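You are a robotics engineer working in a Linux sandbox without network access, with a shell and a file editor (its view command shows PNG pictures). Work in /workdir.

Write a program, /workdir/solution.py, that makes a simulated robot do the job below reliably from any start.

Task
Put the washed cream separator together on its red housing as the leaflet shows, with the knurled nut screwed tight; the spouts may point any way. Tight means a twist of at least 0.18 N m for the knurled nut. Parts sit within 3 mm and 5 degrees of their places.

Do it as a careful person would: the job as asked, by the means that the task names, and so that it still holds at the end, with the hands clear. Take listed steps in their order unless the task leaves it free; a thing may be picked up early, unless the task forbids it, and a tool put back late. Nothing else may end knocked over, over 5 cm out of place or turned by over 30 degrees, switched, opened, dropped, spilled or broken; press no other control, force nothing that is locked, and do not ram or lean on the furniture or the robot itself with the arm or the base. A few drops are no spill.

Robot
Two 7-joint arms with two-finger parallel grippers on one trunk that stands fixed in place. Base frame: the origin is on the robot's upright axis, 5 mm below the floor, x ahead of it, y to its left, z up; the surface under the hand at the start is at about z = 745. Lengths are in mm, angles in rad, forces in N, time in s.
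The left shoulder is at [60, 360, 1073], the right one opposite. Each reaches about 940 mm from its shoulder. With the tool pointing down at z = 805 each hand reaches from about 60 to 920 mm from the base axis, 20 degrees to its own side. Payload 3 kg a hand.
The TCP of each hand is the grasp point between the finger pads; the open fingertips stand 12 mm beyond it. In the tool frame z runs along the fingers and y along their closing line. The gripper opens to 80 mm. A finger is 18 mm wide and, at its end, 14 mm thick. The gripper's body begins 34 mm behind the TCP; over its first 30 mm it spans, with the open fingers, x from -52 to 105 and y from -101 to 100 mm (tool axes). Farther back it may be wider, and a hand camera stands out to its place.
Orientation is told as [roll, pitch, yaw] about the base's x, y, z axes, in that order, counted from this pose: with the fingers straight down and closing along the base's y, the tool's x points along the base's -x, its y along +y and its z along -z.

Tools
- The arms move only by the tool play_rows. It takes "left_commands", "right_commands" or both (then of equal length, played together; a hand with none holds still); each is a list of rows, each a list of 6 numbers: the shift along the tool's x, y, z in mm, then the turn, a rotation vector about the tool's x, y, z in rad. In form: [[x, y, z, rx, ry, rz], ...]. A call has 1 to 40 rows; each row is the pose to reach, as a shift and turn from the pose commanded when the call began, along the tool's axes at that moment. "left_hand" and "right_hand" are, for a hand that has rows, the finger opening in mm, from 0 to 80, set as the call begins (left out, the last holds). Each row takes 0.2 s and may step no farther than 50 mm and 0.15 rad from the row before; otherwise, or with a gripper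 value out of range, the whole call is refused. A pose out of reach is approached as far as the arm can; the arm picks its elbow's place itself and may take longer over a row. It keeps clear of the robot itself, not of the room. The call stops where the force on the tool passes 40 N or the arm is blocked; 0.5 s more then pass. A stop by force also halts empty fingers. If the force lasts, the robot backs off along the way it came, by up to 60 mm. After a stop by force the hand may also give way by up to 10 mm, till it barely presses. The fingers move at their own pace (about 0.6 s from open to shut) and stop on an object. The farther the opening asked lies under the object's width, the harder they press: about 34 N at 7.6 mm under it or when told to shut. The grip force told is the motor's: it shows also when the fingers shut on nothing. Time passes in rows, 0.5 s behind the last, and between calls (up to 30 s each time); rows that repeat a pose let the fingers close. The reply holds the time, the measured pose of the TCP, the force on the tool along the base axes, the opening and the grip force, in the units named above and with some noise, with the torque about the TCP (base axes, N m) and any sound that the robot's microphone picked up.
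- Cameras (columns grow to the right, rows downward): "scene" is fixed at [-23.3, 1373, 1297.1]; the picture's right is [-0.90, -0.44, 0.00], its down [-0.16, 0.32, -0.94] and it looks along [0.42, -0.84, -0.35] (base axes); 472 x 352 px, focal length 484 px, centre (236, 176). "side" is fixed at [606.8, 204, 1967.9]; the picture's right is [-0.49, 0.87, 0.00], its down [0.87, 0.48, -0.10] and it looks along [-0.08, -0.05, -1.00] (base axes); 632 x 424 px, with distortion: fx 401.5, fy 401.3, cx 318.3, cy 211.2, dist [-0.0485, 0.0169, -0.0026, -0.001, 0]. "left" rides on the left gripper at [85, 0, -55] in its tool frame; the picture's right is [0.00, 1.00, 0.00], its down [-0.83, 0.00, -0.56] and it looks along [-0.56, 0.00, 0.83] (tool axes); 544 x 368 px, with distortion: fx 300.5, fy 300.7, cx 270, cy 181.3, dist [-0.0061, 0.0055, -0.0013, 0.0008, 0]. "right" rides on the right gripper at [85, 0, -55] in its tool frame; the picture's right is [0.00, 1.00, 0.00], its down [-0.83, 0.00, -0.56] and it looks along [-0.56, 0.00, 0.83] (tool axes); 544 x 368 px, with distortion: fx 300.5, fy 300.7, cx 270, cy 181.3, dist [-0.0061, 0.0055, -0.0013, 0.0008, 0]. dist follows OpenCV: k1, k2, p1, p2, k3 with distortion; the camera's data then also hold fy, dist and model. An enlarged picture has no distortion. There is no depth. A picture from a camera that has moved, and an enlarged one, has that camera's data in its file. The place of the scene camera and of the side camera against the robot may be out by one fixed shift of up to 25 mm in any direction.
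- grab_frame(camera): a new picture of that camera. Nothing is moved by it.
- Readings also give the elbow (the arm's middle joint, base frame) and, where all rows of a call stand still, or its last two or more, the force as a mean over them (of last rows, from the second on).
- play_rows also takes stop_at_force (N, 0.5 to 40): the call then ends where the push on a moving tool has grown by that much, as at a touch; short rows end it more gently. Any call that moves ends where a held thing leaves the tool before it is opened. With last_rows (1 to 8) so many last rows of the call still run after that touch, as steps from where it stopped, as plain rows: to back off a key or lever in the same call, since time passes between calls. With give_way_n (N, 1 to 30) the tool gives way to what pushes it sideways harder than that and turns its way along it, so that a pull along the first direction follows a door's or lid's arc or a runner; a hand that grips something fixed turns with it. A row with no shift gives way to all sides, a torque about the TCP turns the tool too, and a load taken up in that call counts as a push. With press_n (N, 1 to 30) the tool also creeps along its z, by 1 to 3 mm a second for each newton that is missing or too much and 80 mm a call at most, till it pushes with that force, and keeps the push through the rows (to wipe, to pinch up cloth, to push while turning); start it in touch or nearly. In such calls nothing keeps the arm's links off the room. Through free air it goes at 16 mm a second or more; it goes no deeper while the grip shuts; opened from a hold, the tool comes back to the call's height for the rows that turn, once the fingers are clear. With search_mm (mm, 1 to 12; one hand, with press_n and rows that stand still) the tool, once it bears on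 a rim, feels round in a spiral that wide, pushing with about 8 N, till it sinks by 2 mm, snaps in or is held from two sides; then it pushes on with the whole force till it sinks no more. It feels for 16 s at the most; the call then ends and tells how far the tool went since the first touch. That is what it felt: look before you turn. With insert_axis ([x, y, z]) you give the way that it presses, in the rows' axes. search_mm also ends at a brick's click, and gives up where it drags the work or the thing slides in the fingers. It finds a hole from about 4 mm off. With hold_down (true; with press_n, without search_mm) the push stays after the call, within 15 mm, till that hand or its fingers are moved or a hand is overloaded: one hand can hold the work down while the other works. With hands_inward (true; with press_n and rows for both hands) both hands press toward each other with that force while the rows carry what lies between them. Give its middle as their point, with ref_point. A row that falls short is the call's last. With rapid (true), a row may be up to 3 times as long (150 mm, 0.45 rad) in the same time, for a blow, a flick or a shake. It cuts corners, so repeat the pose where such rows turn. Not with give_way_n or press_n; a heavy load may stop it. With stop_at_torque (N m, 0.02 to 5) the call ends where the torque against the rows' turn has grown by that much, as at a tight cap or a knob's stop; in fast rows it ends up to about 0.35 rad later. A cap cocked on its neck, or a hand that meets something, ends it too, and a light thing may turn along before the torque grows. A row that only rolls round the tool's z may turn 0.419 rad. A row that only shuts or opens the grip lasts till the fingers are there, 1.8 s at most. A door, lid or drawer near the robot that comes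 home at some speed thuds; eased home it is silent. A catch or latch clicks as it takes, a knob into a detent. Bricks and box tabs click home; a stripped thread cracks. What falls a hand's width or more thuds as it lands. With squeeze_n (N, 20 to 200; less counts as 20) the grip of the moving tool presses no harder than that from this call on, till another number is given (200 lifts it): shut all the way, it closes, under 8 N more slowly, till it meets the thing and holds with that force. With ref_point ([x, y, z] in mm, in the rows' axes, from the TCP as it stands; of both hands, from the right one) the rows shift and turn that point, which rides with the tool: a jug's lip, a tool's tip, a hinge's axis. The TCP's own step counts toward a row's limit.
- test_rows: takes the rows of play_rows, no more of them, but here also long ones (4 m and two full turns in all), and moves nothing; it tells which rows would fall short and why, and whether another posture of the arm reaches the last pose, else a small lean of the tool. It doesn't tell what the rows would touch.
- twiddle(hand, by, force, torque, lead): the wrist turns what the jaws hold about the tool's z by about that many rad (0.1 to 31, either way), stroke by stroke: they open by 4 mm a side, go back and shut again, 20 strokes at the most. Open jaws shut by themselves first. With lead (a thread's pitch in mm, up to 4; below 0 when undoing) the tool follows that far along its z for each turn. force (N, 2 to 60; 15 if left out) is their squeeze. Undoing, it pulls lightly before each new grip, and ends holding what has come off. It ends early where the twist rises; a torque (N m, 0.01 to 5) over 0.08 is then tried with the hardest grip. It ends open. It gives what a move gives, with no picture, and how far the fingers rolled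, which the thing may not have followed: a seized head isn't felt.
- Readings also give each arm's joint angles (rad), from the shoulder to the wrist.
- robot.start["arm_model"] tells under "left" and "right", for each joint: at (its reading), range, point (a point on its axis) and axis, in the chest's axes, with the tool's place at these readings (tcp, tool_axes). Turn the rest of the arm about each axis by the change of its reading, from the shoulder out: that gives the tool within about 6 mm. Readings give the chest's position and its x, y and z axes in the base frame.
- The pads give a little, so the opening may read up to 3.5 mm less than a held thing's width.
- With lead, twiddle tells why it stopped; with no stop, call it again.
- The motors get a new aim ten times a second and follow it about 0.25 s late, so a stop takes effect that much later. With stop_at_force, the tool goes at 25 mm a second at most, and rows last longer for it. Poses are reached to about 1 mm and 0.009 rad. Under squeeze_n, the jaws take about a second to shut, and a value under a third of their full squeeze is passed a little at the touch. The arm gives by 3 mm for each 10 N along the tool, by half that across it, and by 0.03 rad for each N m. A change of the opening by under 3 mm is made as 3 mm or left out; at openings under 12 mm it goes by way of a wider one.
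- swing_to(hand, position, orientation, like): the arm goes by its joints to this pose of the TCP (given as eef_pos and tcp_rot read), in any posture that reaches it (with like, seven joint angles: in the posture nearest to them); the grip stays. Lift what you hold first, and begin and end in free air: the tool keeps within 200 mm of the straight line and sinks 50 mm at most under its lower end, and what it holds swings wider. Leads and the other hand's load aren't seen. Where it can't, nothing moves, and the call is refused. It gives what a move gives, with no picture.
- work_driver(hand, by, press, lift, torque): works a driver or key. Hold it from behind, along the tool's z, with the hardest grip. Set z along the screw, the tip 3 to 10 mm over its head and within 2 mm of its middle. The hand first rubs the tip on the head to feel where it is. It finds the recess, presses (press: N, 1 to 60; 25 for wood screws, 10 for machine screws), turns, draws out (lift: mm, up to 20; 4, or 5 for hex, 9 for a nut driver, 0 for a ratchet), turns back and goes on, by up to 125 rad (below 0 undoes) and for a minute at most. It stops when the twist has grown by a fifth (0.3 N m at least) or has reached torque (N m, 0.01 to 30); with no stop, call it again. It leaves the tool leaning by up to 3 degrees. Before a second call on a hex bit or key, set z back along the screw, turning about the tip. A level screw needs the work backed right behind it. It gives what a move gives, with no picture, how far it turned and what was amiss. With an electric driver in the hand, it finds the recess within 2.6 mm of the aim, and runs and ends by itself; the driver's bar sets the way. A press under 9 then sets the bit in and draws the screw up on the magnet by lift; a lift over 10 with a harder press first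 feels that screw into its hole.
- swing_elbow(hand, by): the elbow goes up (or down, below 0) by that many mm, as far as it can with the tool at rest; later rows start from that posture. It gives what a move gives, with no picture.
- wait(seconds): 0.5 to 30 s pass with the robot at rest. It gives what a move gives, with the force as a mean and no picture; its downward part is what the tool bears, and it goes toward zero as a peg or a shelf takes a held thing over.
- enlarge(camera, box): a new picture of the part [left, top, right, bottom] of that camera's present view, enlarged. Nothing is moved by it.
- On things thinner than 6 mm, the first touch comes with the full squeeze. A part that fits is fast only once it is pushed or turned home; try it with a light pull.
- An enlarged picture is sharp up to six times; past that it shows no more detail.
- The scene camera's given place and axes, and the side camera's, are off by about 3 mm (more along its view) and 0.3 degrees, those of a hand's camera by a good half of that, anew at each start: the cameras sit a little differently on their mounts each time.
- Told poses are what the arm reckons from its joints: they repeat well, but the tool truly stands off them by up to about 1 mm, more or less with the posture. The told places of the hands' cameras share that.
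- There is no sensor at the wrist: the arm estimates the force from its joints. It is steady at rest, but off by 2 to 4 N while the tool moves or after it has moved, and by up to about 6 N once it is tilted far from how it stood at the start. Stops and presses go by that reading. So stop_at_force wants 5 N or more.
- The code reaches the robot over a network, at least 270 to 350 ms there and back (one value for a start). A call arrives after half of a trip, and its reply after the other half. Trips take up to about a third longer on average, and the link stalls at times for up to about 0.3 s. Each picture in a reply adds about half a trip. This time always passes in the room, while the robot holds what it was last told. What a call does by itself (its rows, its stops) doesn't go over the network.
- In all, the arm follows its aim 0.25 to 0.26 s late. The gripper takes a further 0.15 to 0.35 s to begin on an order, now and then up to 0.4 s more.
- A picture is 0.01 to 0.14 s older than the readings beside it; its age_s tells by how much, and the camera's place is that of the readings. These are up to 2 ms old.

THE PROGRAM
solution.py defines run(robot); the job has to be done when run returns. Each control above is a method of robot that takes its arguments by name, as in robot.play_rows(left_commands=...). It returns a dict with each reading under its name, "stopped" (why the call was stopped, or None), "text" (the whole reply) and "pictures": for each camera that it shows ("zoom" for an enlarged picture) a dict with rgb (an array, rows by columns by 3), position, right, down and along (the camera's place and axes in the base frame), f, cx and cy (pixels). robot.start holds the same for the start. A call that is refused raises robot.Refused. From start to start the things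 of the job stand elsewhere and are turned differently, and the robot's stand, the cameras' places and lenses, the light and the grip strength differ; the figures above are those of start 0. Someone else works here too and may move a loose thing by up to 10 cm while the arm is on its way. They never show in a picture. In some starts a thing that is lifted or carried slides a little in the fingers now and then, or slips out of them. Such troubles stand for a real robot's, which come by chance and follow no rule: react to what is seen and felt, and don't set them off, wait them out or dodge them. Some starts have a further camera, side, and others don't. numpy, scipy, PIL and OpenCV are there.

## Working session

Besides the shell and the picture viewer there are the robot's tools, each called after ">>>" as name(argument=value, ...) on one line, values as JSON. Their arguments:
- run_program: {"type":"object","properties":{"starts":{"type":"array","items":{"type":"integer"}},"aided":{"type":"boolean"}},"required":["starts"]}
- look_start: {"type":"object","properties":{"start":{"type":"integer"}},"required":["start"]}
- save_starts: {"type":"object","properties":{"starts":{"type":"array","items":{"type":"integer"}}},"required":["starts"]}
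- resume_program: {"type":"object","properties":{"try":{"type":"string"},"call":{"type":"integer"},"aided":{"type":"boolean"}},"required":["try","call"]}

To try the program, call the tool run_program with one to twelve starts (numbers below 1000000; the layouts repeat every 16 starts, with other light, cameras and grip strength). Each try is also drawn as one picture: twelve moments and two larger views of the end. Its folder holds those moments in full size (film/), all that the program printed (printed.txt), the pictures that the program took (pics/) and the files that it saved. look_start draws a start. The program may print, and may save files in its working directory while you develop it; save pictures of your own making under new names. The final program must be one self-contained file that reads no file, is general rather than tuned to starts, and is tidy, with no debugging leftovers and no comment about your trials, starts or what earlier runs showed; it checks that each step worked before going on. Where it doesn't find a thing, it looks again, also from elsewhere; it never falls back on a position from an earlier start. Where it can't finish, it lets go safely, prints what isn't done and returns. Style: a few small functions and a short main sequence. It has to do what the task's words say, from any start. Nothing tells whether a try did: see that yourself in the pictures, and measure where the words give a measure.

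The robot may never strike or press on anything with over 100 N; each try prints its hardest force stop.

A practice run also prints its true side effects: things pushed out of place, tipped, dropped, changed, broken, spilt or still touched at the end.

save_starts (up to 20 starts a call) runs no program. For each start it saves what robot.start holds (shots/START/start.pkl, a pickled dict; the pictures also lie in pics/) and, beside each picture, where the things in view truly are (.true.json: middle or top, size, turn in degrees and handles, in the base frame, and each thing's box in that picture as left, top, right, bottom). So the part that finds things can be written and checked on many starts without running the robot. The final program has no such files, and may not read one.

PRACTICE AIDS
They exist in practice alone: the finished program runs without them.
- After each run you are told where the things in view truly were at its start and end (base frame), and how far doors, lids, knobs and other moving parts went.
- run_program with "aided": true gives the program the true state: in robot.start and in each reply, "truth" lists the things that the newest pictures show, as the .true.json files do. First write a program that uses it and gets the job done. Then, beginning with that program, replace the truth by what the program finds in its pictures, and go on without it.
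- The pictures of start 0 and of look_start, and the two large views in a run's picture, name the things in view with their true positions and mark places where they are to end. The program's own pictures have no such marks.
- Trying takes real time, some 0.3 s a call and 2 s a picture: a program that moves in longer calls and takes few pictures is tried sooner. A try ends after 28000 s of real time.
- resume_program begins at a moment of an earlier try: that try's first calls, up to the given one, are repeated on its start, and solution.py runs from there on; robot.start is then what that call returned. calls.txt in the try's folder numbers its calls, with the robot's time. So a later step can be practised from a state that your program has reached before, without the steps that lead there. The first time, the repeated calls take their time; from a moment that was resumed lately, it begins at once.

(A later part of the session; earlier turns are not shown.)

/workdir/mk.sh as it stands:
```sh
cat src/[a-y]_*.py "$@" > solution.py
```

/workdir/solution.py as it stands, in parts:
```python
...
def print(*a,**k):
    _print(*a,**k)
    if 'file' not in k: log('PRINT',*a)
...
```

```bash
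cd /workdir && cat src/e_plan.py src/f_act.py src/g_main.py; cat hooks.py
```

```text
# ---------------------------------------------------------------- choosing a grip

@dataclass
class Plan:
    cost: float
    hand: Hand
    grip: Grip
    take: np.ndarray    # the tool's pose where the part is taken
    give: np.ndarray    # and where it is put


def cheapest(options, complaint):
    """The best of the options, each of which begins with its cost."""
    cost, *option = min(options, key=lambda option: option[0], default=[np.inf])
    if cost == np.inf:
        raise Trouble(complaint)
    return option


def effort(bench, hand, tool, opening, things):
    """How awkward it is to come down on this pose among the things; infinite where it can't be done."""
    strain = max(hand.strain(at) for at in (tool, raised(tool, 60), hand.over(tool, bench.clear + 30)))
    if strain == np.inf:
        return strain
    near = [thing for thing in things if apart(thing.at, tool) < 330]
    swept = np.vstack([apply(raised(tool, by), hand_points(opening)) for by in (0, 30, 60, 90, 120)])
    room = min(clearance(swept, near), clearance(hand.wrist_points(tool), near))
    return strain + 0.25 * hand.roll(tool) ** 2 + 3 * max(0, 1 - room / 25) ** 2 if room > 3 else np.inf


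def ways_to_grip(bench, hand, grip, at, side, lean, things):
    """The possible (effort, tool pose) for one kind of grip, all ways round."""
    tools = [grip.tool(at, hand.bearing(at) + hand.sign * roll, side, lean) for roll in np.arange(-3.25, 1.6, 0.25)]
    whim = 0.15 * min(bench.tries, 4)      # after a failure, another way should get its turn
    rated = [(effort(bench, hand, tool, grip.opening, things) + whim * RNG.random(), tool) for tool in tools]
    return [way for way in rated if way[0] < np.inf]


def bar_cost(thing, grip, take, give, others):
    """The fingers should miss a thing's bar, and a pipe should not end up over things still to be taken."""
    bar = thing.part.bar
    if not bar:
        return 0
    room = bar.distances(apply(inv(thing.at) @ take, hand_points(grip.opening))).min()
    tip = give @ inv(take) @ thing.at @ pose(bar.high)
    over = [max(0, 1 - (apart(tip, other.at) - other.part.radius) / 130) for other in others]
    return max(0, 4 - room) + 4 * sum(over) * (thing.part is not RING)


def plan_carry(bench, thing, target, upright=False):
    """The easiest way for one hand to bring the thing to the target, or None."""
    grip, plans = thing.part.grips[0 if thing.at[2, 3] > bench.table + 6 else -1], []
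    others = [other for other in bench.loose if other is not thing]
    around = [others + bench.stack * int(apart(at, bench.rim.at) > 30) for at in (thing.at, target)]
    slack = 0.1 * np.clip(bench.tries - 1, 0, 3) + 0.01     # a last resort for what lies out of the way
    leans = [lean for lean in np.arange(-6, 7) / 10 if abs(lean) <= (0 if upright else grip.lean + slack)]
    for hand, side, lean in product(bench.hands, (1, -1) if grip.radius else (1,), leans):
        if min(hand.sign * thing.at[1, 3], hand.sign * target[1, 3]) < -230:
            continue
        takes = ways_to_grip(bench, hand, grip, thing.at, side, lean, around[0])
        gives = takes and ways_to_grip(bench, hand, grip, target, side, lean, around[1])
        leaning = 4 * abs(lean) + 30 * max(0, abs(lean) - grip.lean)
        for (taking, take), (giving, give) in product(takes, gives):
            cost = taking + giving + leaning + bar_cost(thing, grip, take, give, others)
            plans.append(Plan(cost + apart(take, hand.rest) / 1000, hand, grip, take, give))
    return min(plans, key=lambda plan: plan.cost, default=None)


def plan_relay(bench, thing, seat):
    """Where no hand reaches both the thing and its seat: the way to a place from which one does."""
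    handy = pose((520, 60 * bench.nearer(seat).sign, 0))
    options = []
    for place in sorted(bench.free_places(thing.part), key=lambda place: apart(place, handy))[:24:3]:
        onward = plan_carry(bench, Thing(thing.part, place), seat, upright=thing.part is NUT)
        plan = onward and plan_carry(bench, thing, place)
        if plan:
            options.append((plan.cost + onward.cost, plan, place))
    return cheapest(options, f"the {thing.part.name} is out of reach")


def plan_set_down(bench, hand):
    """The tool's pose and the place for putting the hand's load back on the table."""
    part, things, ways = hand.load.part, bench.stack + bench.loose, []
    for place, yaw in product(bench.free_places(part), np.arange(8) * np.pi / 4):
        tool = turned(place, yaw) @ inv(hand.load.at)
        if clearance(apply(turned(place, yaw), part.points), things) > 20:
            ways.append((effort(bench, hand, tool, 40, things) + apart(tool, hand.rest) / 500, tool, place))
    return cheapest(ways, "there is no free place on the table")


# ---------------------------------------------------------------- taking and putting

GAP = 1.2   # mm left under a part as it is let go, so that it is never forced on its seat


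def approach(bench, thing, plan):
    """Bring the open fingers over the thing. Gives the thing as it shows from there."""
    hand, part, grip = plan.hand, thing.part, plan.grip
    hold, hover = inv(thing.at) @ plan.take, grip.depth(part) + 35
    bench.go(hand, raised(plan.take, hover), grip.opening)
    for _ in range(3):
        seen = fit(hand.look_at(thing), thing, (4, 4, 4, 0, 0, 0), bench.stack)
        if seen.support < 0.6:
            break
        if np.linalg.norm((seen.at - thing.at)[:3, 3]) < 5:
            return seen
        thing = seen
        hand.move(raised(thing.at @ hold, hover))
    raise Trouble(f"the {part.name} is no longer where it was")


def take(bench, thing, plan):
    hand, part, depth = plan.hand, thing.part, plan.grip.depth(thing.part)
    hold = inv(thing.at) @ plan.take
    bench.loose.remove(thing)
    goal = approach(bench, thing, plan).at @ hold
    hand.settle(raised(goal, depth + 5))
    if hand.feel(raised(hand.aim, (goal - hand.pose)[2, 3])) > 4:
        raise Trouble(f"the fingers met something on the way to the {part.name}")
    if not hand.reply["stopped"]:
        hand.trim(goal)
    gripped = hand.aim
    hand.load = Thing(part, inv(hand.pose) @ goal @ inv(hold))
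    try:
        hand.grip(0)
        hand.move(raised(gripped, 22), step=5, stop_at_force=15)
        hand.look_at_load(bench.stack)
    except Trouble:
        hand.feel(gripped)
        let_go(hand)
        raise


def tool_for(hand, tool, target):
    """The pose, turned like `tool`, that has the hand's load stand upright at the target."""
    return turned(target, yaw_of(tool @ hand.load.at)) @ inv(hand.load.at)


def off_seat(part, at, seat):
    """How far a part is off its seat: to the side, or in height at its bearing rim."""
    return max(apart(at, seat), abs((at - seat)[2, 3]) + tilt_of(at) * min(part.radius, 55))


def line_up(bench, hand, height, offset, rise=0.0):
    """Bring the load to that height over the stack's middle, measuring both in one picture."""
    view = hand.look_at_load(bench.stack, also=[bench.rim])
    bench.follow_rim(view, (1.5, 1.5, rise, 0, 0, 0), [Thing(hand.load.part, view.tool @ hand.load.at)])
    if bench.rim.part is HOUSING:
        bench.axes[hand] = bench.rim.at
    hand.settle(tool_for(hand, hand.aim, pose((*offset, 0)) @ bench.seat(height)))


def sink(bench, hand, height, nudge=(0, 0)):
    """Lower the load to that height, or till it touches. Tells how much of the way is left."""
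    return hand.feel(pose((*nudge, bench.table + height - hand.held[2, 3])) @ hand.aim)


def enter_rim(bench, hand, height, offset):
    """Lead the load's spigot halfway into the stack's rim. Tells whether it went in without catching."""
    if sink(bench, hand, height + 10) > 3:
        return False
    line_up(bench, hand, height + 10, offset)
    sink(bench, hand, height + 4)
    hand.look_at_load(bench.stack)
    return off_seat(hand.load.part, hand.held, bench.seat(height + 4)) < 2.4


def lower_on_seat(bench, hand, give, height):
    """Thread the load on the stack, as far down as the hand can follow it."""
    part, hover = hand.load.part, bench.clear - bench.table
    bench.yaws[part] = yaw_of(give @ hand.load.at)
    bench.carry(hand, tool_for(hand, give, bench.seat(hover)))
    for offset in [(0, 0), (0, 0), (1, 0), (-0.5, 0.9), (-0.5, -0.9)]:
        line_up(bench, hand, hover, offset, rise=1)
        start, points = hand.aim, apply(hand.aim, hand_points(round(hand.opening)))
        free = next((way for way in range(200) if clearance(points - (0, 0, way), bench.stack) < 1), 200)
        lowest = max(height + GAP, hover - free + 3)
        if part.radius < 50 or enter_rim(bench, hand, height, offset):
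            to_axis = (bench.axes.get(hand, bench.stack[0].at) - bench.rim.at)[:2, 3]  # so that play doesn't add up
            sink(bench, hand, lowest, to_axis / max(1, np.hypot(*to_axis)))
            hand.look_at_load(bench.stack)
            if hand.held[2, 3] - bench.table - lowest < (8 if lowest > height + GAP else 5.5 if part is NUT else 3):
                return
        hand.move(start, step=10)
    raise Trouble(f"the {part.name} does not go down on its seat")


def let_go(hand):
    part, hand.load = hand.load.part, None
    hand.grip(min(80, max(part.grips[0].opening, hand.opening + 6)))
    back = hand.aim @ pose((0, 0, -part.grips[0].depth(part) - 5))
    hand.move(back, raised(back, 40), step=15)


def set_down(bench, hand, give, place):
    bench.carry(hand, tool_for(hand, give, raised(place, 22)))
    hand.look_at_load()
    hand.feel(tool_for(hand, give, place))
    bench.loose.insert(0, Thing(hand.load.part, turned(place, yaw_of(hand.held))))
    let_go(hand)


def check_seat(bench, hand):
    """Look for the next part on its seat. Gives it, also if it lies askew; one that sits well joins the stack."""
    part, height = bench.steps[0]
    seated = Thing(part, turned(bench.seat(height), bench.yaws.get(part, 0)))
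    view = hand.look_at(seated, bench.rim)
    for lift, shift, tilt in ((0, 1.5, 0.02), (6, 4, 0.12), (12, 8, 0.2)):
        guess = Thing(part, raised(seated.at, lift))
        seen = fit(view, guess, (shift, shift, 2 + lift, tilt, tilt, 0), bench.stack, pivot=(0, 0, 0))
        if seen.support > 0.65 and off_seat(part, seen.at, seated.at) < {NUT: 5, FLOAT: 3.5}.get(part, 2.8):
            seated.at[:2, 3] = seen.at[:2, 3]
            bench.stack.append(seated)
            return seated
        if seen.support > 0.65 and seen.top > seated.top and lift:
            return seen
    return None


# ---------------------------------------------------------------- the nut

PITCH = 2.0         # mm a turn
NUT_HOME = 165.0    # its height on the hood
TIGHT = 0.32        # N m, well over what the task asks
HOLD_HOOD = Grip(0, 23, 8, 67.5, 80)


def helix(tool, by, pitch=0.0):
    count = int(np.ceil(abs(by) / 0.4)) or 1
    return [tool @ pose((0, 0, a * pitch / (2 * np.pi)), (0, 0, a)) for a in by * np.arange(1, count + 1) / count]


def roll_left(hand, way):
    """How far the wrist can still roll clockwise (way 1) or back (way -1)."""
    limits = np.add(hand.roll_range, (0.35, -0.35))
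    return way * max(way * hand.sign * (hand.reading("joint angles")[6] - limits))


def spin(hand):
    """One long stroke at the nut, pressing lightly. It ends with the fingers open."""
    hand.move(pose(hand.aim[:3, 3], (0, 0, yaw_of(hand.aim))) @ DOWN)
    hand.play(helix(hand.aim, roll_left(hand, -1)))
    pressed = raised(hand.aim, -2.5)
    hand.play([hand.aim, hand.aim, pressed, *helix(pressed, roll_left(hand, 1), 0.75 * PITCH)], 0)
    hand.play([raised(hand.aim, 2.5)] * 3, 42)


def centre_on_nut(bench, hand, gap=0.0):
    """Set the open fingers round the nut, or over it. Tells how high it stands over the housing's foot."""
    *below, nut = bench.stack
    seen = fit(hand.look_at(nut), nut, (2, 2, 3, 0.03, 0.03, 0), below)
    if seen.support < 0.6 or apart(seen.at, bench.rim.at) > 4:
        raise Trouble("the nut does not show on its thread")
    nut.at = pose(seen.at[:3, 3])
    hand.settle(NUT.grips[0].tool(raised(nut.at, gap + 0.5), yaw_of(hand.aim)))
    return nut.at[2, 3] - bench.table


def run_down(bench, hand):
    """Spin the nut down, till it is home or takes the bowl round with it."""
    nut = bench.stack[-1]
    bench.go(hand, NUT.grips[0].tool(raised(nut.at, 40), hand.bearing(nut.at)), 42)
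    centre_on_nut(bench, hand, 15)
    heights = [np.inf, centre_on_nut(bench, hand)]
    for _ in range(16):
        spin(hand)
        heights.append(centre_on_nut(bench, hand))
        if heights[-1] > heights[-3] - 0.8 or NUT_HOME + 1 > heights[-1] > heights[-2] - 0.6:
            break


def holds_on_hood(bench, hand):
    """Poses in which the hand can grip the hood from the side, under the other hand; the easiest first."""
    ways = []
    for yaw, lean in product(np.arange(0.35, 1.75, 0.15), (1.19, 1.08)):
        tool = HOLD_HOOD.tool(bench.stack[-2].at, -hand.sign * yaw, lean=lean)
        cost = sum(effort(bench, hand, tool @ pose((0, 0, -back)), 80, bench.loose) for back in (0, 70))
        ways.append((cost - 0.5 * hand.roll(tool) ** 2 + abs(yaw - 1.4) - 3 * lean, tool))
    return [tool for cost, tool in sorted(ways, key=lambda way: way[0]) if cost < np.inf]


def twist(hand, holder):
    """One short stroke at the nut. Tells the most twist that the holding hand felt."""
    start, felt = hand.aim, [0.0]
    hand.grip(0)
    zero = hand.reply[f"{holder.side}_ft_torque"][2]
    while max(felt) < TIGHT and len(felt) < 14:
        hand.play(helix(hand.aim, 0.07, PITCH))
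        felt.append(zero - hand.reply[f"{holder.side}_ft_torque"][2])
    hand.grip(42)
    hand.move(start)
    return max(felt)


def tighten(bench, hand, hold):
    """The bowl turns freely on its spindle, so the other hand holds it against the nut's twist."""
    holder = bench.other(hand)
    facing = pose(hand.aim[:3, 3], (0, 0, yaw_of(hold) + np.pi + 0.45)) @ DOWN
    hand.play(helix(hand.aim, hand.sign * (hand.roll(hand.aim) - hand.roll(facing))))
    centre_on_nut(bench, hand)
    near, away = hold @ pose((0, 0, -50)), raised(hold @ pose((0, 0, -150)), 30)
    try:
        behind = hold @ pose((0, 0, -340))
        for goal in (pose(behind[:3, 3] - (0, 0, 100), (0, 0, holder.bearing(behind))) @ DOWN, away):
            holder.travel(goal, bench.table + TANK.height + 20, 80)
        holder.move(near, step=25)
        if holder.feel(hold) > 4:
            raise Trouble("the fingers met something on the way to the hood")
        holder.grip(0)
        if abs(holder.opening - HOLD_HOOD.width) > 4:
            raise Trouble("the hood is not held")
        for stroke in range(40):
            felt, stands = twist(hand, holder), centre_on_nut(bench, hand)
            if felt >= (TIGHT if stroke < 2 else 0.25) and stands < NUT_HOME + 2:
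                return
        raise Trouble("the nut does not come tight")
    finally:
        hand.grip(42)
        holder.grip(80)
        if apart(holder.aim, hold) < 120:
            holder.move(near, away, step=25)
        bench.park(holder)


def screw_tight(bench):
    nut = bench.stack[-1]
    hands = sorted(bench.hands, key=lambda hand: apart(hand.rest, nut.at))
    for hand, choice in zip(hands * 2, (0, 0, 3, 3)):
        holds = holds_on_hood(bench, bench.other(hand))
        if holds and hand.strain(NUT.grips[0].tool(raised(nut.at, 40), 0)) < np.inf:
            try:
                run_down(bench, hand)
                return tighten(bench, hand, holds[choice % len(holds)])
            except Trouble as trouble:
                print(f"{NUT.name}: {trouble}")
                with suppress(Trouble):
                    hand.grip(42)
    raise Trouble("the nut could not be screwed tight")


# ---------------------------------------------------------------- the job

def survey(bench):
    for hand in bench.hands:
        hand.travel(hand.rest, bench.table + 330)
        hand.calibrate()
    if not bench.search([HOUSING] + [part for part, _ in STEPS]) and not bench.search([HOUSING]):
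        raise Trouble("the housing is not to be seen")
    bench.stack = [next(thing for thing in bench.loose if thing.part is HOUSING)]
    bench.loose.remove(bench.rim)
    bench.measure_stack(bench.nearer(bench.rim.at))


def bring(bench, thing, height):
    """Bring a thing to its seat, or a step nearer to it."""
    part, seat = thing.part, bench.seat(height)
    plan = plan_carry(bench, thing, seat, upright=part is NUT)
    if not plan:
        plan, place = plan_relay(bench, thing, seat)
        take(bench, thing, plan)
        set_down(bench, plan.hand, plan.give, place)
        return
    hand = plan.hand
    if part is TANK:    # it will hide its seat, so measure that now, from where the hand will be
        bench.measure_stack(hand, raised(plan.give, 10))
    take(bench, thing, plan)
    lower_on_seat(bench, hand, plan.give, height)
    if part is NUT:
        spin(hand)
    let_go(hand)
    if check_seat(bench, hand) not in bench.stack:
        raise Trouble("it does not show on its seat")


def free_hand(bench, hand):
    """Put down what the hand still holds. Over the stack, fingers that have lost it may have shut on the shaft."""
    with suppress(Trouble):
        hand.look_at_load(bench.stack)
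        set_down(bench, hand, *plan_set_down(bench, hand))
    with suppress(Trouble):
        if hand.load and hand.opening > 1.5 and apart(hand.aim, bench.rim.at) > 40:
            hand.feel(raised(hand.aim, bench.table + 12 - hand.aim[2, 3]))
    if hand.load:
        let_go(hand)


def free_hands(bench):
    for hand in bench.hands:
        if hand.load:
            free_hand(bench, hand)


def inspect_seat(bench, hand):
    """Look for the next part from several sides. Gives it if it sits well, or if two pictures agree on how it lies."""
    sights = []
    for _ in bench.round_stack(hand):
        bench.follow_pipes(hand.look())
        sights.append(check_seat(bench, hand))
        if sights[-1] in bench.stack:
            return sights[-1]
    return next((b for a, b in combinations(filter(None, sights), 2) if apart(a.at, b.at) < 3), None)


def clear_stack(bench, hand):
    """Find what sits well on the stack, and lay on the table what is askew, from the top down."""
    bench.loose = [thing for thing in bench.loose if apart(thing.at, bench.rim.at) > 60]
    while True:
        seen = inspect_seat(bench, hand)
        if seen in bench.stack:
            return
        if seen:
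            plan = plan_carry(bench, seen, seen.at)
            if not plan:
                raise Trouble(f"the {seen.part.name} lies askew, out of reach")
            bench.loose.append(seen)
            take(bench, seen, plan)
            free_hands(bench)
        if bench.rim.part is HOUSING:
            return
        bench.stack.pop()


def look_again(bench, hand, place):
    """After trouble at a place: free the hands and see how things stand there."""
    free_hands(bench)
    if apart(place, bench.rim.at) < 170:
        clear_stack(bench, hand)
    if bench.steps:
        bench.scan((max(place[0, 3] - 100, 250), place[1, 3]))


def install(bench):
    """Try the next step till the stack has grown by its part, or has had to be taken down further."""
    (part, height), level, mishap = bench.steps[0], len(bench.stack), None
    for bench.tries in range(10):
        try:
            if mishap:
                look_again(bench, *mishap)
                mishap = None
            if len(bench.stack) == level:
                if not bench.search([part]):
                    break
                things = [thing for thing in bench.loose if thing.part is part]
                bring(bench, min(things, key=lambda thing: apart(thing.at, bench.rim.at)), height)
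            if len(bench.stack) != level:
                return
        except Trouble as trouble:
            print(f"{part.name}: {trouble}")
            hand = max(bench.hands, key=lambda hand: hand.reply["time_s"])
            mishap = mishap or (hand, hand.pose)
    raise Trouble(f"the {part.name} could not be put in its place")


def assemble(bench):
    for _ in range(3 * len(STEPS)):
        part, _ = bench.steps[0]
        install(bench)
        if part is NUT:
            screw_tight(bench)
        if not bench.steps:
            return
    raise Trouble("the parts do not stay on their seats")


def run(robot):
    bench = Bench(robot)
    try:
        survey(bench)
        assemble(bench)
        print("The separator is put together.")
    except (Trouble, robot.Refused) as trouble:
        print(f"Stopped: {trouble}. Not put on:", ", ".join(part.name for part, _ in bench.steps))
    with suppress(Trouble, robot.Refused):
        free_hands(bench)
        for hand in bench.hands:
            bench.park(hand)


import pickle,sys,time
np.set_printoptions(precision=1,suppress=True,linewidth=200)
LOG=open('log.txt','w'); NOW=[0,0]
def log(*a): print('%5.0f'%NOW[0],*a,file=LOG,flush=True)
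_print=print
def print(*a,**k):
    _print(*a,**k)
    if 'file' not in k: log('PRINT',*a)
def _wrap(owner,name,after):
    f=owner[name] if isinstance(owner,dict) else getattr(owner,name)
    def g(*a,**k):
        try: r=f(*a,**k)
        except Trouble as e:
            if name=='play': log('TROUBLE',a[0].side,str(e)[:200],a[0].pose[:3,3],'goal',a[1][-1][:3,3],a[0].reading('contact_force'),a[0].opening,a[0].reading('joint angles'))
            raise
        after(r,*a,**k); return r
    owner.__setitem__(name,g) if isinstance(owner,dict) else setattr(owner,name,g)
def _who():
    f=sys._getframe(3); n=[]
    while f and len(n)<2:
        if f.f_code.co_name not in('g','<genexpr>','<listcomp>'): n.append(f.f_code.co_name)
        f=f.f_back
    return n
def _fit(r,view,thing,*a,**k):
    w=_who()
    if not hasattr(view,'n'): NOW[1]+=1; view.n=NOW[1]; view.b=[]; view.name=w[0]
    view.b.append((r.part.name,r.at))
    pickle.dump(dict(pic=dict(rgb=view.rgb,f=view.f,cx=view.middle[0],cy=view.middle[1]),camera=view.camera,tool=view.tool,opening=view.opening,bodies=view.b),open(f'v{view.n:03d}_{view.name}.pkl','wb'))
    log('  v%d'%view.n,'<'.join(w),r.part.name,r.at[:3,3],'tilt %.1f'%np.degrees(tilt_of(r.at)),'d',(r.at-thing.at)[:3,3],'q %.2f'%r.support,'op',view.opening)
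def _play(r,h,poses,*a,**k):
    NOW[0]=h.reply['time_s']
def _plan(r,bench,thing,target,**k):
    if _who()[0]!='plan_relay': log('PLAN',thing.part.name,thing.at[:2,3],r and (r.hand.side,'cost %.2f'%r.cost,'rolls %.2f %.2f'%(r.hand.roll(r.take),r.hand.roll(r.give)),'lean %.2f'%(np.pi-tilt_of(r.take))))
G=globals()
_wrap(G,'fit',_fit); _wrap(Hand,'play',_play); _wrap(G,'plan_carry',_plan)
_wrap(G,'plan_relay',lambda r,*a:log('RELAY',r[0].hand.side,r[1][:2,3],'cost %.2f'%r[0].cost))
_wrap(Hand,'feel',lambda r,h,g:log('  feel left %.1f'%r,(h.pose-g)[:3,3],'touch' if h.reply['stopped'] else '',h.reading('contact_force')))
_wrap(Hand,'calibrate',lambda r,h:log('calib',(h.mount-h.told_mount)[:3,3]))
_wrap(G,'twist',lambda r,h,o:log('TWIST',r,'brake joints',o.reading('joint angles')))
_wrap(G,'check_seat',lambda r,b,h:log('SEAT',r and r.part.name,r in b.stack,'cpu %.0f'%time.process_time()))
_wrap(Bench,'scan',lambda r,b,p:log('SCAN',p,len(b.loose),'cpu %.0f'%time.process_time()))

_wrap(Hand,'fold',lambda r,h:log('  fold',h.side,'took %.1f'%(h.reply['time_s']-NOW[0]),h.reply['stopped'],(h.pose-h.rest)[:3,3],h.reading('joint angles')))
_wrap(G,'enter_rim',lambda r,b,h,z,o:log('ENTER',h.load.part.name,r,'%.1f'%off_seat(h.load.part,h.held,b.seat(z+4))))
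```

```bash
cd /workdir && cp -r src old/src5 && sh mk.sh && python -m pyflakes solution.py; python -c "import ast,sys; ast.parse(open('solution.py').read()); print('ok')"; grep -n "open(\|pickle\|log(" solution.py; wc -l solution.py; tail -5 solution.py
```

```text
ok
1239 solution.py
        print(f"Stopped: {trouble}. Not put on:", ", ".join(part.name for part, _ in bench.steps))
    with suppress(Trouble, robot.Refused):
        free_hands(bench)
        for hand in bench.hands:
            bench.park(hand)
python3.13: No module named pyflakes
```

>>> run_program(starts=[100,101,102,103,104,105,106,107,108,109,110,111])

```text
start 100: the program ran to its end; ended at 550 s after 299 calls; force stops 0; side effects: sep disc on the floor; picture: runs/034_start100/film.png
truly, at the start (base frame, mm): bowl base middle [306.0, 76.0, 793.0], turned -177.0 degrees; rubber ring middle [604.0, 181.0, 764.0], turned -86.0 degrees; cone disc middle [430.0, -114.0, 759.0], turned 138.0 degrees; cone disc middle [332.0, -140.0, 759.0], turned 21.0 degrees; cone disc middle [375.0, -241.0, 759.0], turned -114.0 degrees; cone disc middle [316.0, -384.0, 759.0], turned 146.0 degrees; necked disc middle [435.0, 160.0, 766.0], turned -99.0 degrees; bowl hood middle [477.0, 539.0, 781.0], turned -139.0 degrees; skim milk spout middle [651.0, -149.0, 768.0], turned 1.0 degrees; cream spout middle [544.0, -447.0, 772.0], turned -98.0 degrees; float chamber middle [455.0, 269.0, 771.0], turned -101.0 degrees; float middle [345.0, 365.0, 764.0], turned -91.0 degrees; milk tank middle [714.0, 408.0, 809.0], turned -32.0 degrees; knurled nut middle [419.0, 96.0, 756.0], turned -180.0 degrees; ring rest middle [604.0, 181.0, 756.0], turned 4.0 degrees; leaflet middle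 [898.0, -225.0, 882.0], turned -103.0 degrees
truly, at the end (base frame, mm): 
cone disc: stopped in row 17 (right hand): the held thing left the tool; the commanded pose is now the measured one
cone disc: the cone disc is out of reach
cone disc: the cone disc is out of reach
cone disc: the cone disc is out of reach
cone disc: stopped in row 22 (right hand): the held thing left the tool; the commanded pose is now the measured one
Stopped: the cone disc could not be put in its place. Not put on: cone disc, necked disc, bowl hood, knurled nut, skim milk spout, cream spout, float chamber, float, milk tank

start 101: the program ran to its end; ended at 1033 s after 579 calls; force stops 0; side effects: none; picture: runs/034_start101/film.png
truly, at the start (base frame, mm): bowl base middle [400.0, -1.0, 783.0], turned 157.0 degrees; rubber ring middle [691.0, 128.0, 754.0], turned -52.0 degrees; cone disc middle [532.0, 152.0, 749.0], turned -26.0 degrees; cone disc middle [365.0, -203.0, 749.0], turned 107.0 degrees; cone disc middle [492.0, -322.0, 749.0], turned -138.0 degrees; cone disc middle [386.0, -341.0, 749.0], turned -132.0 degrees; necked disc middle [518.0, -210.0, 756.0], turned -57.0 degrees; bowl hood middle [371.0, 475.0, 771.0], turned 180.0 degrees; skim milk spout middle [641.0, -246.0, 758.0], turned -91.0 degrees; cream spout middle [643.0, -461.0, 762.0], turned 19.0 degrees; float chamber middle [417.0, 129.0, 761.0], turned -83.0 degrees; float middle [360.0, 267.0, 754.0], turned 13.0 degrees; milk tank middle [551.0, 398.0, 799.0], turned -173.0 degrees; knurled nut middle [447.0, -555.0, 746.0], turned -109.0 degrees; ring rest middle [691.0, 128.0, 746.0], turned 38.0 degrees; leaflet middle [901.0, -261.0, 872.0], turned -77.0 degrees
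truly, at the end (base frame, mm): bowl base middle [571.0, -20.0, 876.0], turned 53.0 degrees; rubber ring middle [572.0, -20.0, 841.0], turned 160.0 degrees; cone disc middle [571.0, -20.0, 851.0], turned -136.0 degrees; cone disc middle [571.0, -20.0, 857.0], turned 15.0 degrees; cone disc middle [571.0, -20.0, 863.0], turned 155.0 degrees; cone disc middle [571.0, -20.0, 869.0], turned 163.0 degrees; necked disc middle [571.0, -20.0, 882.0], turned -136.0 degrees; bowl hood middle [571.0, -19.0, 874.0], turned 48.0 degrees; skim milk spout middle [614.0, -28.0, 866.0], turned -11.0 degrees; cream spout middle [589.0, 20.0, 900.0], turned 66.0 degrees; float chamber middle [572.0, -19.0, 937.0], turned -101.0 degrees; float middle [571.0, -19.0, 940.0], turned -6.0 degrees; milk tank middle [572.0, -19.0, 1011.0], turned 135.0 degrees
necked disc: stopped in row 6 (right hand): the held thing left the tool; the commanded pose is now the measured one
cream spout: it does not show on its seat
The separator is put together.

start 102: the program ran to its end; ended at 862 s after 498 calls; force stops 0; side effects: none; picture: runs/034_start102/film.png
truly, at the start (base frame, mm): bowl base middle [575.0, 12.0, 790.0], turned 81.0 degrees; rubber ring middle [868.0, 59.0, 762.0], turned -67.0 degrees; cone disc middle [617.0, -95.0, 757.0], turned 137.0 degrees; cone disc middle [552.0, -232.0, 757.0], turned -81.0 degrees; cone disc middle [596.0, -350.0, 757.0], turned -102.0 degrees; cone disc middle [707.0, -525.0, 757.0], turned -76.0 degrees; necked disc middle [639.0, -210.0, 764.0], turned -94.0 degrees; bowl hood middle [632.0, 374.0, 779.0], turned 103.0 degrees; skim milk spout middle [848.0, -266.0, 766.0], turned -92.0 degrees; cream spout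 middle [732.0, -359.0, 770.0], turned 91.0 degrees; float chamber middle [575.0, 161.0, 769.0], turned -98.0 degrees; float middle [694.0, 196.0, 762.0], turned 168.0 degrees; milk tank middle [882.0, 389.0, 806.0], turned -74.0 degrees; knurled nut middle [746.0, -206.0, 753.0], turned -97.0 degrees
truly, at the end (base frame, mm): bowl base middle [750.0, -13.0, 883.0], turned -51.0 degrees; rubber ring middle [751.0, -14.0, 849.0], turned -113.0 degrees; cone disc middle [751.0, -14.0, 859.0], turned 19.0 degrees; cone disc middle [751.0, -13.0, 865.0], turned 171.0 degrees; cone disc middle [750.0, -13.0, 871.0], turned 174.0 degrees; cone disc middle [750.0, -13.0, 877.0], turned 161.0 degrees; necked disc middle [750.0, -13.0, 890.0], turned 164.0 degrees; bowl hood middle [751.0, -13.0, 882.0], turned -49.0 degrees; skim milk spout middle [781.0, -45.0, 874.0], turned -47.0 degrees; cream spout middle [708.0, -22.0, 908.0], turned -167.0 degrees; float chamber middle [751.0, -12.0, 945.0], turned -77.0 degrees; float middle [751.0, -11.0, 948.0], turned 154.0 degrees; milk tank middle [751.0, -12.0, 1018.0], turned -117.0 degrees; knurled nut middle [750.0, -13.0, 919.0], turned 118.0 degrees
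cone disc: stopped in row 6 (right hand): the held thing left the tool; the commanded pose is now the measured one
The separator is put together.

start 103: the program ran to its end; ended at 989 s after 567 calls; force stops 0; side effects: none; picture: runs/034_start103/film.png
truly, at the start (base frame, mm): bowl base middle [531.0, -69.0, 780.0], turned -127.0 degrees; rubber ring middle [855.0, 23.0, 751.0], turned -124.0 degrees; cone disc middle [543.0, -175.0, 746.0], turned -82.0 degrees; cone disc middle [629.0, -246.0, 746.0], turned -61.0 degrees; cone disc middle [678.0, -351.0, 746.0], turned 164.0 degrees; cone disc middle [478.0, -429.0, 746.0], turned -9.0 degrees; necked disc middle [508.0, 37.0, 753.0], turned 177.0 degrees; bowl hood middle [546.0, 364.0, 768.0], turned -78.0 degrees; skim milk spout middle [830.0, -253.0, 755.0], turned -93.0 degrees; cream spout middle [727.0, -527.0, 759.0], turned -67.0 degrees; float chamber middle [649.0, 136.0, 758.0], turned -88.0 degrees; float middle [527.0, 263.0, 751.0], turned 89.0 degrees; milk tank middle [820.0, 368.0, 796.0], turned 42.0 degrees; knurled nut middle [720.0, -237.0, 743.0], turned -26.0 degrees
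truly, at the end (base frame, mm): bowl base middle [710.0, -57.0, 873.0], turned 135.0 degrees; rubber ring middle [710.0, -57.0, 838.0], turned 119.0 degrees; cone disc middle [709.0, -57.0, 854.0], turned 178.0 degrees; cone disc middle [710.0, -57.0, 848.0], turned -166.0 degrees; cone disc middle [709.0, -57.0, 860.0], turned 127.0 degrees; cone disc middle [709.0, -57.0, 866.0], turned -65.0 degrees; necked disc middle [709.0, -57.0, 879.0], turned 72.0 degrees; bowl hood middle [710.0, -57.0, 871.0], turned 158.0 degrees; skim milk spout middle [744.0, -85.0, 863.0], turned -38.0 degrees; cream spout middle [740.0, -89.0, 897.0], turned -47.0 degrees; float chamber middle [710.0, -57.0, 934.0], turned -87.0 degrees; float middle [710.0, -57.0, 937.0], turned 69.0 degrees; milk tank middle [710.0, -57.0, 1008.0], turned 20.0 degrees; knurled nut middle [710.0, -57.0, 909.0], turned -148.0 degrees
cone disc: stopped in row 6 (right hand): the held thing left the tool; the commanded pose is now the measured one
cone disc: stopped in row 5 (right hand): the held thing left the tool; the commanded pose is now the measured one
The separator is put together.

start 104: the program ran to its end; ended at 848 s after 493 calls; force stops 0; side effects: none; picture: runs/034_start104/film.png
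truly, at the start (base frame, mm): bowl base middle [579.0, 104.0, 792.0], turned 9.0 degrees; rubber ring middle [828.0, 237.0, 763.0], turned -103.0 degrees; cone disc middle [537.0, -24.0, 758.0], turned 154.0 degrees; cone disc middle [507.0, -128.0, 758.0], turned -34.0 degrees; cone disc middle [560.0, -232.0, 758.0], turned -75.0 degrees; cone disc middle [568.0, -364.0, 758.0], turned 51.0 degrees; necked disc middle [626.0, 13.0, 765.0], turned -108.0 degrees; bowl hood middle [504.0, 553.0, 780.0], turned -6.0 degrees; skim milk spout middle [825.0, -39.0, 767.0], turned 15.0 degrees; cream spout middle [762.0, -259.0, 771.0], turned 78.0 degrees; float chamber middle [566.0, 295.0, 770.0], turned -97.0 degrees; float middle [519.0, 439.0, 763.0], turned -31.0 degrees; milk tank middle [806.0, 511.0, 808.0], turned 14.0 degrees; knurled nut middle [635.0, -135.0, 755.0], turned -87.0 degrees
truly, at the end (base frame, mm): bowl base middle [719.0, 104.0, 885.0], turned 160.0 degrees; rubber ring middle [719.0, 104.0, 850.0], turned 13.0 degrees; cone disc middle [719.0, 104.0, 860.0], turned -39.0 degrees; cone disc middle [720.0, 104.0, 866.0], turned 140.0 degrees; cone disc middle [720.0, 104.0, 872.0], turned 94.0 degrees; cone disc middle [720.0, 104.0, 878.0], turned -130.0 degrees; necked disc middle [720.0, 104.0, 891.0], turned 8.0 degrees; bowl hood middle [719.0, 104.0, 883.0], turned 95.0 degrees; skim milk spout middle [763.0, 103.0, 875.0], turned -2.0 degrees; cream spout middle [740.0, 143.0, 909.0], turned 61.0 degrees; float chamber middle [719.0, 105.0, 946.0], turned -125.0 degrees; float middle [719.0, 105.0, 949.0], turned -62.0 degrees; milk tank middle [720.0, 104.0, 1020.0], turned -17.0 degrees; knurled nut middle [719.0, 104.0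, 920.0], turned 53.0 degrees
The separator is put together.

start 105: the program ran to its end; ended at 835 s after 486 calls; force stops 0; side effects: none; picture: runs/034_start105/film.png
truly, at the start (base frame, mm): bowl base middle [540.0, 42.0, 790.0], turned 59.0 degrees; rubber ring middle [822.0, 66.0, 761.0], turned -80.0 degrees; cone disc middle [559.0, -182.0, 757.0], turned 167.0 degrees; cone disc middle [586.0, -90.0, 757.0], turned -20.0 degrees; cone disc middle [459.0, -241.0, 757.0], turned -38.0 degrees; cone disc middle [466.0, -492.0, 757.0], turned 57.0 degrees; necked disc middle [793.0, -91.0, 764.0], turned -58.0 degrees; bowl hood middle [615.0, 463.0, 778.0], turned -161.0 degrees; skim milk spout middle [742.0, -252.0, 766.0], turned -97.0 degrees; cream spout middle [625.0, -346.0, 770.0], turned 83.0 degrees; float chamber middle [584.0, 177.0, 769.0], turned -93.0 degrees; float middle [557.0, 305.0, 762.0], turned 80.0 degrees; milk tank middle [821.0, 413.0, 806.0], turned 6.0 degrees; knurled nut middle [529.0, -324.0, 753.0], turned 19.0 degrees
truly, at the end (base frame, mm): bowl base middle [691.0, -5.0, 883.0], turned -33.0 degrees; rubber ring middle [692.0, -5.0, 848.0], turned 146.0 degrees; cone disc middle [691.0, -5.0, 865.0], turned 81.0 degrees; cone disc middle [692.0, -5.0, 859.0], turned -127.0 degrees; cone disc middle [691.0, -5.0, 871.0], turned -121.0 degrees; cone disc middle [692.0, -5.0, 877.0], turned 9.0 degrees; necked disc middle [691.0, -5.0, 890.0], turned 130.0 degrees; bowl hood middle [691.0, -5.0, 882.0], turned 65.0 degrees; skim milk spout middle [688.0, -49.0, 874.0], turned -94.0 degrees; cream spout middle [723.0, 25.0, 908.0], turned 44.0 degrees; float chamber middle [691.0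, -5.0, 945.0], turned -117.0 degrees; float middle [691.0, -5.0, 948.0], turned 56.0 degrees; milk tank middle [691.0, -4.0, 1018.0], turned -27.0 degrees; knurled nut middle [691.0, -5.0, 919.0], turned -55.0 degrees
rubber ring: it does not show on its seat
The separator is put together.

start 106: the program ran to its end; ended at 929 s after 507 calls; force stops 1, the hardest at 40 N; side effects: none; picture: runs/034_start106/film.png
truly, at the start (base frame, mm): bowl base middle [534.0, -18.0, 791.0], turned 111.0 degrees; rubber ring middle [824.0, 100.0, 762.0], turned -63.0 degrees; cone disc middle [697.0, 110.0, 758.0], turned -58.0 degrees; cone disc middle [551.0, -159.0, 758.0], turned 119.0 degrees; cone disc middle [531.0, -349.0, 758.0], turned -66.0 degrees; cone disc middle [553.0, -528.0, 758.0], turned 109.0 degrees; necked disc middle [641.0, -272.0, 765.0], turned 140.0 degrees; bowl hood middle [652.0, 439.0, 780.0], turned -103.0 degrees; skim milk spout middle [789.0, -266.0, 767.0], turned -81.0 degrees; cream spout middle [757.0, -546.0, 771.0], turned -112.0 degrees; float chamber middle [563.0, 110.0, 770.0], turned -91.0 degrees; float middle [621.0, 253.0, 763.0], turned -163.0 degrees; milk tank middle [894.0, 345.0, 807.0], turned -168.0 degrees; knurled nut middle [641.0, -156.0, 754.0], turned -164.0 degrees
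truly, at the end (base frame, mm): bowl base middle [715.0, -59.0, 884.0], turned 4.0 degrees; rubber ring middle [715.0, -59.0, 849.0], turned 156.0 degrees; cone disc middle [715.0, -58.0, 860.0], turned -152.0 degrees; cone disc middle [715.0, -59.0, 866.0], turned 24.0 degrees; cone disc middle [715.0, -59.0, 872.0], turned -139.0 degrees; cone disc middle [715.0, -59.0, 878.0], turned 55.0 degrees; necked disc middle [715.0, -59.0, 891.0], turned 43.0 degrees; bowl hood middle [715.0, -59.0, 883.0], turned 118.0 degrees; skim milk spout middle [748.0, -86.0, 875.0], turned -39.0 degrees; cream spout middle [714.0, -103.0, 909.0], turned -90.0 degrees; float chamber middle [715.0, -59.0, 946.0], turned -82.0 degrees; float middle [714.0, -59.0, 949.0], turned 176.0 degrees; milk tank middle [715.0, -59.0, 1019.0], turned 146.0 degrees; knurled nut middle [715.0, -59.0, 920.0], turned 88.0 degrees
cone disc: stopped in row 1 (left hand): the force on the tool passed its limit at 40 N (the readings are from after the stop); the commanded pose is now the measured one
necked disc: the necked disc is no longer where it was
The separator is put together.

start 107: the program ran to its end; ended at 942 s after 518 calls; force stops 0; side effects: none; picture: runs/034_start107/film.png
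truly, at the start (base frame, mm): bowl base middle [558.0, 50.0, 784.0], turned -82.0 degrees; rubber ring middle [848.0, 176.0, 755.0], turned -115.0 degrees; cone disc middle [585.0, -102.0, 750.0], turned -119.0 degrees; cone disc middle [590.0, -189.0, 750.0], turned -81.0 degrees; cone disc middle [607.0, -281.0, 750.0], turned 92.0 degrees; cone disc middle [639.0, -441.0, 750.0], turned -100.0 degrees; necked disc middle [687.0, -112.0, 757.0], turned -138.0 degrees; bowl hood middle [589.0, 475.0, 772.0], turned -44.0 degrees; skim milk spout middle [843.0, -171.0, 759.0], turned -92.0 degrees; cream spout middle [813.0, -426.0, 763.0], turned 166.0 degrees; float chamber middle [670.0, 229.0, 762.0], turned -41.0 degrees; float middle [531.0, 224.0, 755.0], turned -145.0 degrees; milk tank middle [815.0, 500.0, 800.0], turned 155.0 degrees; knurled nut middle [715.0, -229.0, 747.0], turned -133.0 degrees; ring rest middle [848.0, 176.0, 747.0], turned -25.0 degrees
truly, at the end (base frame, mm): bowl base middle [754.0, 38.0, 877.0], turned 60.0 degrees; rubber ring middle [754.0, 38.0, 842.0], turned -4.0 degrees; cone disc middle [754.0, 38.0, 852.0], turned 35.0 degrees; cone disc middle [754.0, 37.0, 858.0], turned 79.0 degrees; cone disc middle [754.0, 38.0, 864.0], turned -111.0 degrees; cone disc middle [754.0, 38.0, 870.0], turned 75.0 degrees; necked disc middle [754.0, 38.0, 883.0], turned 6.0 degrees; bowl hood middle [754.0, 38.0, 875.0], turned 57.0 degrees; skim milk spout middle [780.0, 3.0, 867.0], turned -54.0 degrees; cream spout middle [713.0, 24.0, 901.0], turned -160.0 degrees; float chamber middle [754.0, 38.0, 938.0], turned -53.0 degrees; float middle [755.0, 38.0, 941.0], turned -153.0 degrees; milk tank middle [754.0, 38.0, 1012.0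], turned 104.0 degrees; knurled nut middle [754.0, 38.0, 912.0], turned 18.0 degrees
The separator is put together.

start 108: the program ran to its end; ended at 898 s after 507 calls; force stops 0; side effects: none; picture: runs/034_start108/film.png
truly, at the start (base frame, mm): bowl base middle [604.0, -1.0, 783.0], turned -164.0 degrees; rubber ring middle [819.0, 109.0, 754.0], turned -107.0 degrees; cone disc middle [556.0, -173.0, 750.0], turned 96.0 degrees; cone disc middle [593.0, -286.0, 750.0], turned 95.0 degrees; cone disc middle [586.0, -478.0, 750.0], turned -61.0 degrees; cone disc middle [609.0, -362.0, 750.0], turned -84.0 degrees; necked disc middle [703.0, -223.0, 757.0], turned 7.0 degrees; bowl hood middle [518.0, 404.0, 772.0], turned 81.0 degrees; skim milk spout middle [876.0, -137.0, 759.0], turned 100.0 degrees; cream spout middle [761.0, -410.0, 763.0], turned 103.0 degrees; float chamber middle [559.0, 128.0, 762.0], turned 6.0 degrees; float middle [550.0, 301.0, 755.0], turned 151.0 degrees; milk tank middle [773.0, 365.0, 799.0], turned -77.0 degrees; knurled nut middle [885.0, -324.0, 746.0], turned 85.0 degrees; ring rest middle [819.0, 109.0, 746.0], turned -17.0 degrees
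truly, at the end (base frame, mm): bowl base middle [747.0, -14.0, 876.0], turned 26.0 degrees; rubber ring middle [747.0, -14.0, 841.0], turned 94.0 degrees; cone disc middle [748.0, -14.0, 852.0], turned -62.0 degrees; cone disc middle [747.0, -14.0, 858.0], turned -50.0 degrees; cone disc middle [747.0, -14.0, 870.0], turned 175.0 degrees; cone disc middle [747.0, -14.0, 864.0], turned 139.0 degrees; necked disc middle [747.0, -14.0, 883.0], turned -143.0 degrees; bowl hood middle [747.0, -14.0, 875.0], turned -114.0 degrees; skim milk spout middle [771.0, 23.0, 867.0], turned 57.0 degrees; cream spout middle [705.0, -25.0, 901.0], turned -165.0 degrees; float chamber middle [747.0, -14.0, 938.0], turned 17.0 degrees; float middle [746.0, -13.0, 941.0], turned 130.0 degrees; milk tank middle [747.0, -13.0, 1011.0], turned -93.0 degrees; knurled nut middle [747.0, -14.0, 912.0], turned -18.0 degrees
knurled nut: the knurled nut is out of reach
knurled nut: the knurled nut is out of reach
The separator is put together.

start 109: the program ran to its end; ended at 833 s after 486 calls; force stops 0; side effects: none; picture: runs/034_start109/film.png
truly, at the start (base frame, mm): bowl base middle [386.0, 10.0, 782.0], turned 9.0 degrees; rubber ring middle [695.0, 125.0, 754.0], turned -86.0 degrees; cone disc middle [347.0, -158.0, 749.0], turned 18.0 degrees; cone disc middle [362.0, -255.0, 749.0], turned 104.0 degrees; cone disc middle [387.0, -350.0, 749.0], turned -95.0 degrees; cone disc middle [356.0, -427.0, 749.0], turned -96.0 degrees; necked disc middle [457.0, -175.0, 756.0], turned 10.0 degrees; bowl hood middle [472.0, 483.0, 771.0], turned -102.0 degrees; skim milk spout middle [644.0, -266.0, 758.0], turned -91.0 degrees; cream spout middle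 [502.0, -336.0, 762.0], turned 91.0 degrees; float chamber middle [397.0, 185.0, 761.0], turned 114.0 degrees; float middle [478.0, 386.0, 754.0], turned 0.0 degrees; milk tank middle [680.0, 341.0, 798.0], turned 81.0 degrees; knurled nut middle [611.0, -110.0, 745.0], turned 51.0 degrees; ring rest middle [695.0, 125.0, 745.0], turned 4.0 degrees; leaflet middle [893.0, -288.0, 872.0], turned -93.0 degrees
truly, at the end (base frame, mm): bowl base middle [532.0, -9.0, 875.0], turned -138.0 degrees; rubber ring middle [532.0, -8.0, 841.0], turned 92.0 degrees; cone disc middle [532.0, -8.0, 851.0], turned -130.0 degrees; cone disc middle [532.0, -9.0, 857.0], turned -28.0 degrees; cone disc middle [532.0, -8.0, 863.0], turned 150.0 degrees; cone disc middle [532.0, -8.0, 869.0], turned 164.0 degrees; necked disc middle [532.0, -8.0, 882.0], turned -128.0 degrees; bowl hood middle [532.0, -9.0, 874.0], turned 53.0 degrees; skim milk spout middle [548.0, -50.0, 866.0], turned -68.0 degrees; cream spout middle [488.0, -3.0, 900.0], turned 173.0 degrees; float chamber middle [532.0, -8.0, 937.0], turned 90.0 degrees; float middle [531.0, -9.0, 940.0], turned -42.0 degrees; milk tank middle [533.0, -8.0, 1010.0], turned 44.0 degrees; knurled nut middle [532.0, -9.0, 911.0], turned 178.0 degrees
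The separator is put together.

start 110: the program ran to its end; ended at 840 s after 464 calls; force stops 0; side effects: none; picture: runs/034_start110/film.png
truly, at the start (base frame, mm): bowl base middle [380.0, -204.0, 788.0], turned 90.0 degrees; rubber ring middle [721.0, -52.0, 759.0], turned -72.0 degrees; cone disc middle [493.0, -333.0, 755.0], turned -26.0 degrees; cone disc middle [478.0, -712.0, 755.0], turned 66.0 degrees; cone disc middle [388.0, -528.0, 755.0], turned 94.0 degrees; cone disc middle [437.0, -615.0, 755.0], turned 138.0 degrees; necked disc middle [632.0, -111.0, 762.0], turned 5.0 degrees; bowl hood middle [344.0, 172.0, 777.0], turned -40.0 degrees; skim milk spout middle [642.0, -389.0, 764.0], turned -83.0 degrees; cream spout middle [550.0, -507.0, 768.0], turned 97.0 degrees; float chamber middle [360.0, -38.0, 767.0], turned -81.0 degrees; float middle [292.0, 353.0, 760.0], turned 73.0 degrees; milk tank middle [610.0, 220.0, 804.0], turned -16.0 degrees; knurled nut middle [720.0, -196.0, 751.0], turned 178.0 degrees; ring rest middle [721.0, -52.0, 751.0], turned 18.0 degrees
truly, at the end (base frame, mm): bowl base middle [535.0, -160.0, 881.0], turned -132.0 degrees; rubber ring middle [535.0, -160.0, 846.0], turned 67.0 degrees; cone disc middle [535.0, -160.0, 857.0], turned 108.0 degrees; cone disc middle [534.0, -160.0, 875.0], turned -3.0 degrees; cone disc middle [535.0, -161.0, 863.0], turned -75.0 degrees; cone disc middle [535.0, -161.0, 869.0], turned -52.0 degrees; necked disc middle [535.0, -160.0, 888.0], turned -125.0 degrees; bowl hood middle [536.0, -161.0, 880.0], turned 115.0 degrees; skim milk spout middle [572.0, -184.0, 872.0], turned -33.0 degrees; cream spout middle [499.0, -184.0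, 906.0], turned -148.0 degrees; float chamber middle [536.0, -160.0, 943.0], turned -77.0 degrees; float middle [536.0, -160.0, 946.0], turned 28.0 degrees; milk tank middle [536.0, -160.0, 1016.0], turned -50.0 degrees; knurled nut middle [535.0, -160.0, 917.0], turned -46.0 degrees
cone disc: the cone disc is not held as it should be
bowl hood: the bowl hood is no longer where it was
The separator is put together.

start 111: the program ran to its end; ended at 900 s after 506 calls; force stops 0; side effects: none; picture: runs/034_start111/film.png
truly, at the start (base frame, mm): bowl base middle [570.0, 72.0, 774.0], turned 137.0 degrees; rubber ring middle [875.0, 244.0, 745.0], turned -94.0 degrees; cone disc middle [607.0, -68.0, 740.0], turned 139.0 degrees; cone disc middle [588.0, -183.0, 740.0], turned -74.0 degrees; cone disc middle [670.0, -309.0, 740.0], turned -72.0 degrees; cone disc middle [645.0, -443.0, 740.0], turned -167.0 degrees; necked disc middle [687.0, -156.0, 747.0], turned -123.0 degrees; bowl hood middle [541.0, 356.0, 762.0], turned 123.0 degrees; skim milk spout middle [875.0, -191.0, 749.0], turned -84.0 degrees; cream spout middle [783.0, -309.0, 753.0], turned 96.0 degrees; float chamber middle [707.0, 177.0, 752.0], turned 128.0 degrees; float middle [533.0, 470.0, 745.0], turned 8.0 degrees; milk tank middle [774.0, 456.0, 790.0], turned -128.0 degrees; knurled nut middle [781.0, -176.0, 737.0], turned -84.0 degrees; ring rest middle [875.0, 244.0, 737.0], turned -4.0 degrees
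truly, at the end (base frame, mm): bowl base middle [770.0, 38.0, 867.0], turned -77.0 degrees; rubber ring middle [770.0, 38.0, 832.0], turned 48.0 degrees; cone disc middle [770.0, 38.0, 842.0], turned -64.0 degrees; cone disc middle [770.0, 38.0, 848.0], turned 92.0 degrees; cone disc middle [770.0, 38.0, 854.0], turned 97.0 degrees; cone disc middle [770.0, 38.0, 860.0], turned 13.0 degrees; necked disc middle [770.0, 38.0, 873.0], turned 36.0 degrees; bowl hood middle [770.0, 37.0, 865.0], turned -121.0 degrees; skim milk spout middle [803.0, 10.0, 857.0], turned -40.0 degrees; cream spout middle [727.0, 25.0, 891.0], turned -163.0 degrees; float chamber middle [770.0, 37.0, 928.0], turned 119.0 degrees; float middle [769.0, 38.0, 931.0], turned -30.0 degrees; milk tank middle [770.0, 37.0, 1002.0], turned -174.0 degrees; knurled nut middle [770.0, 38.0, 903.0], turned 31.0 degrees
The separator is put together.
```

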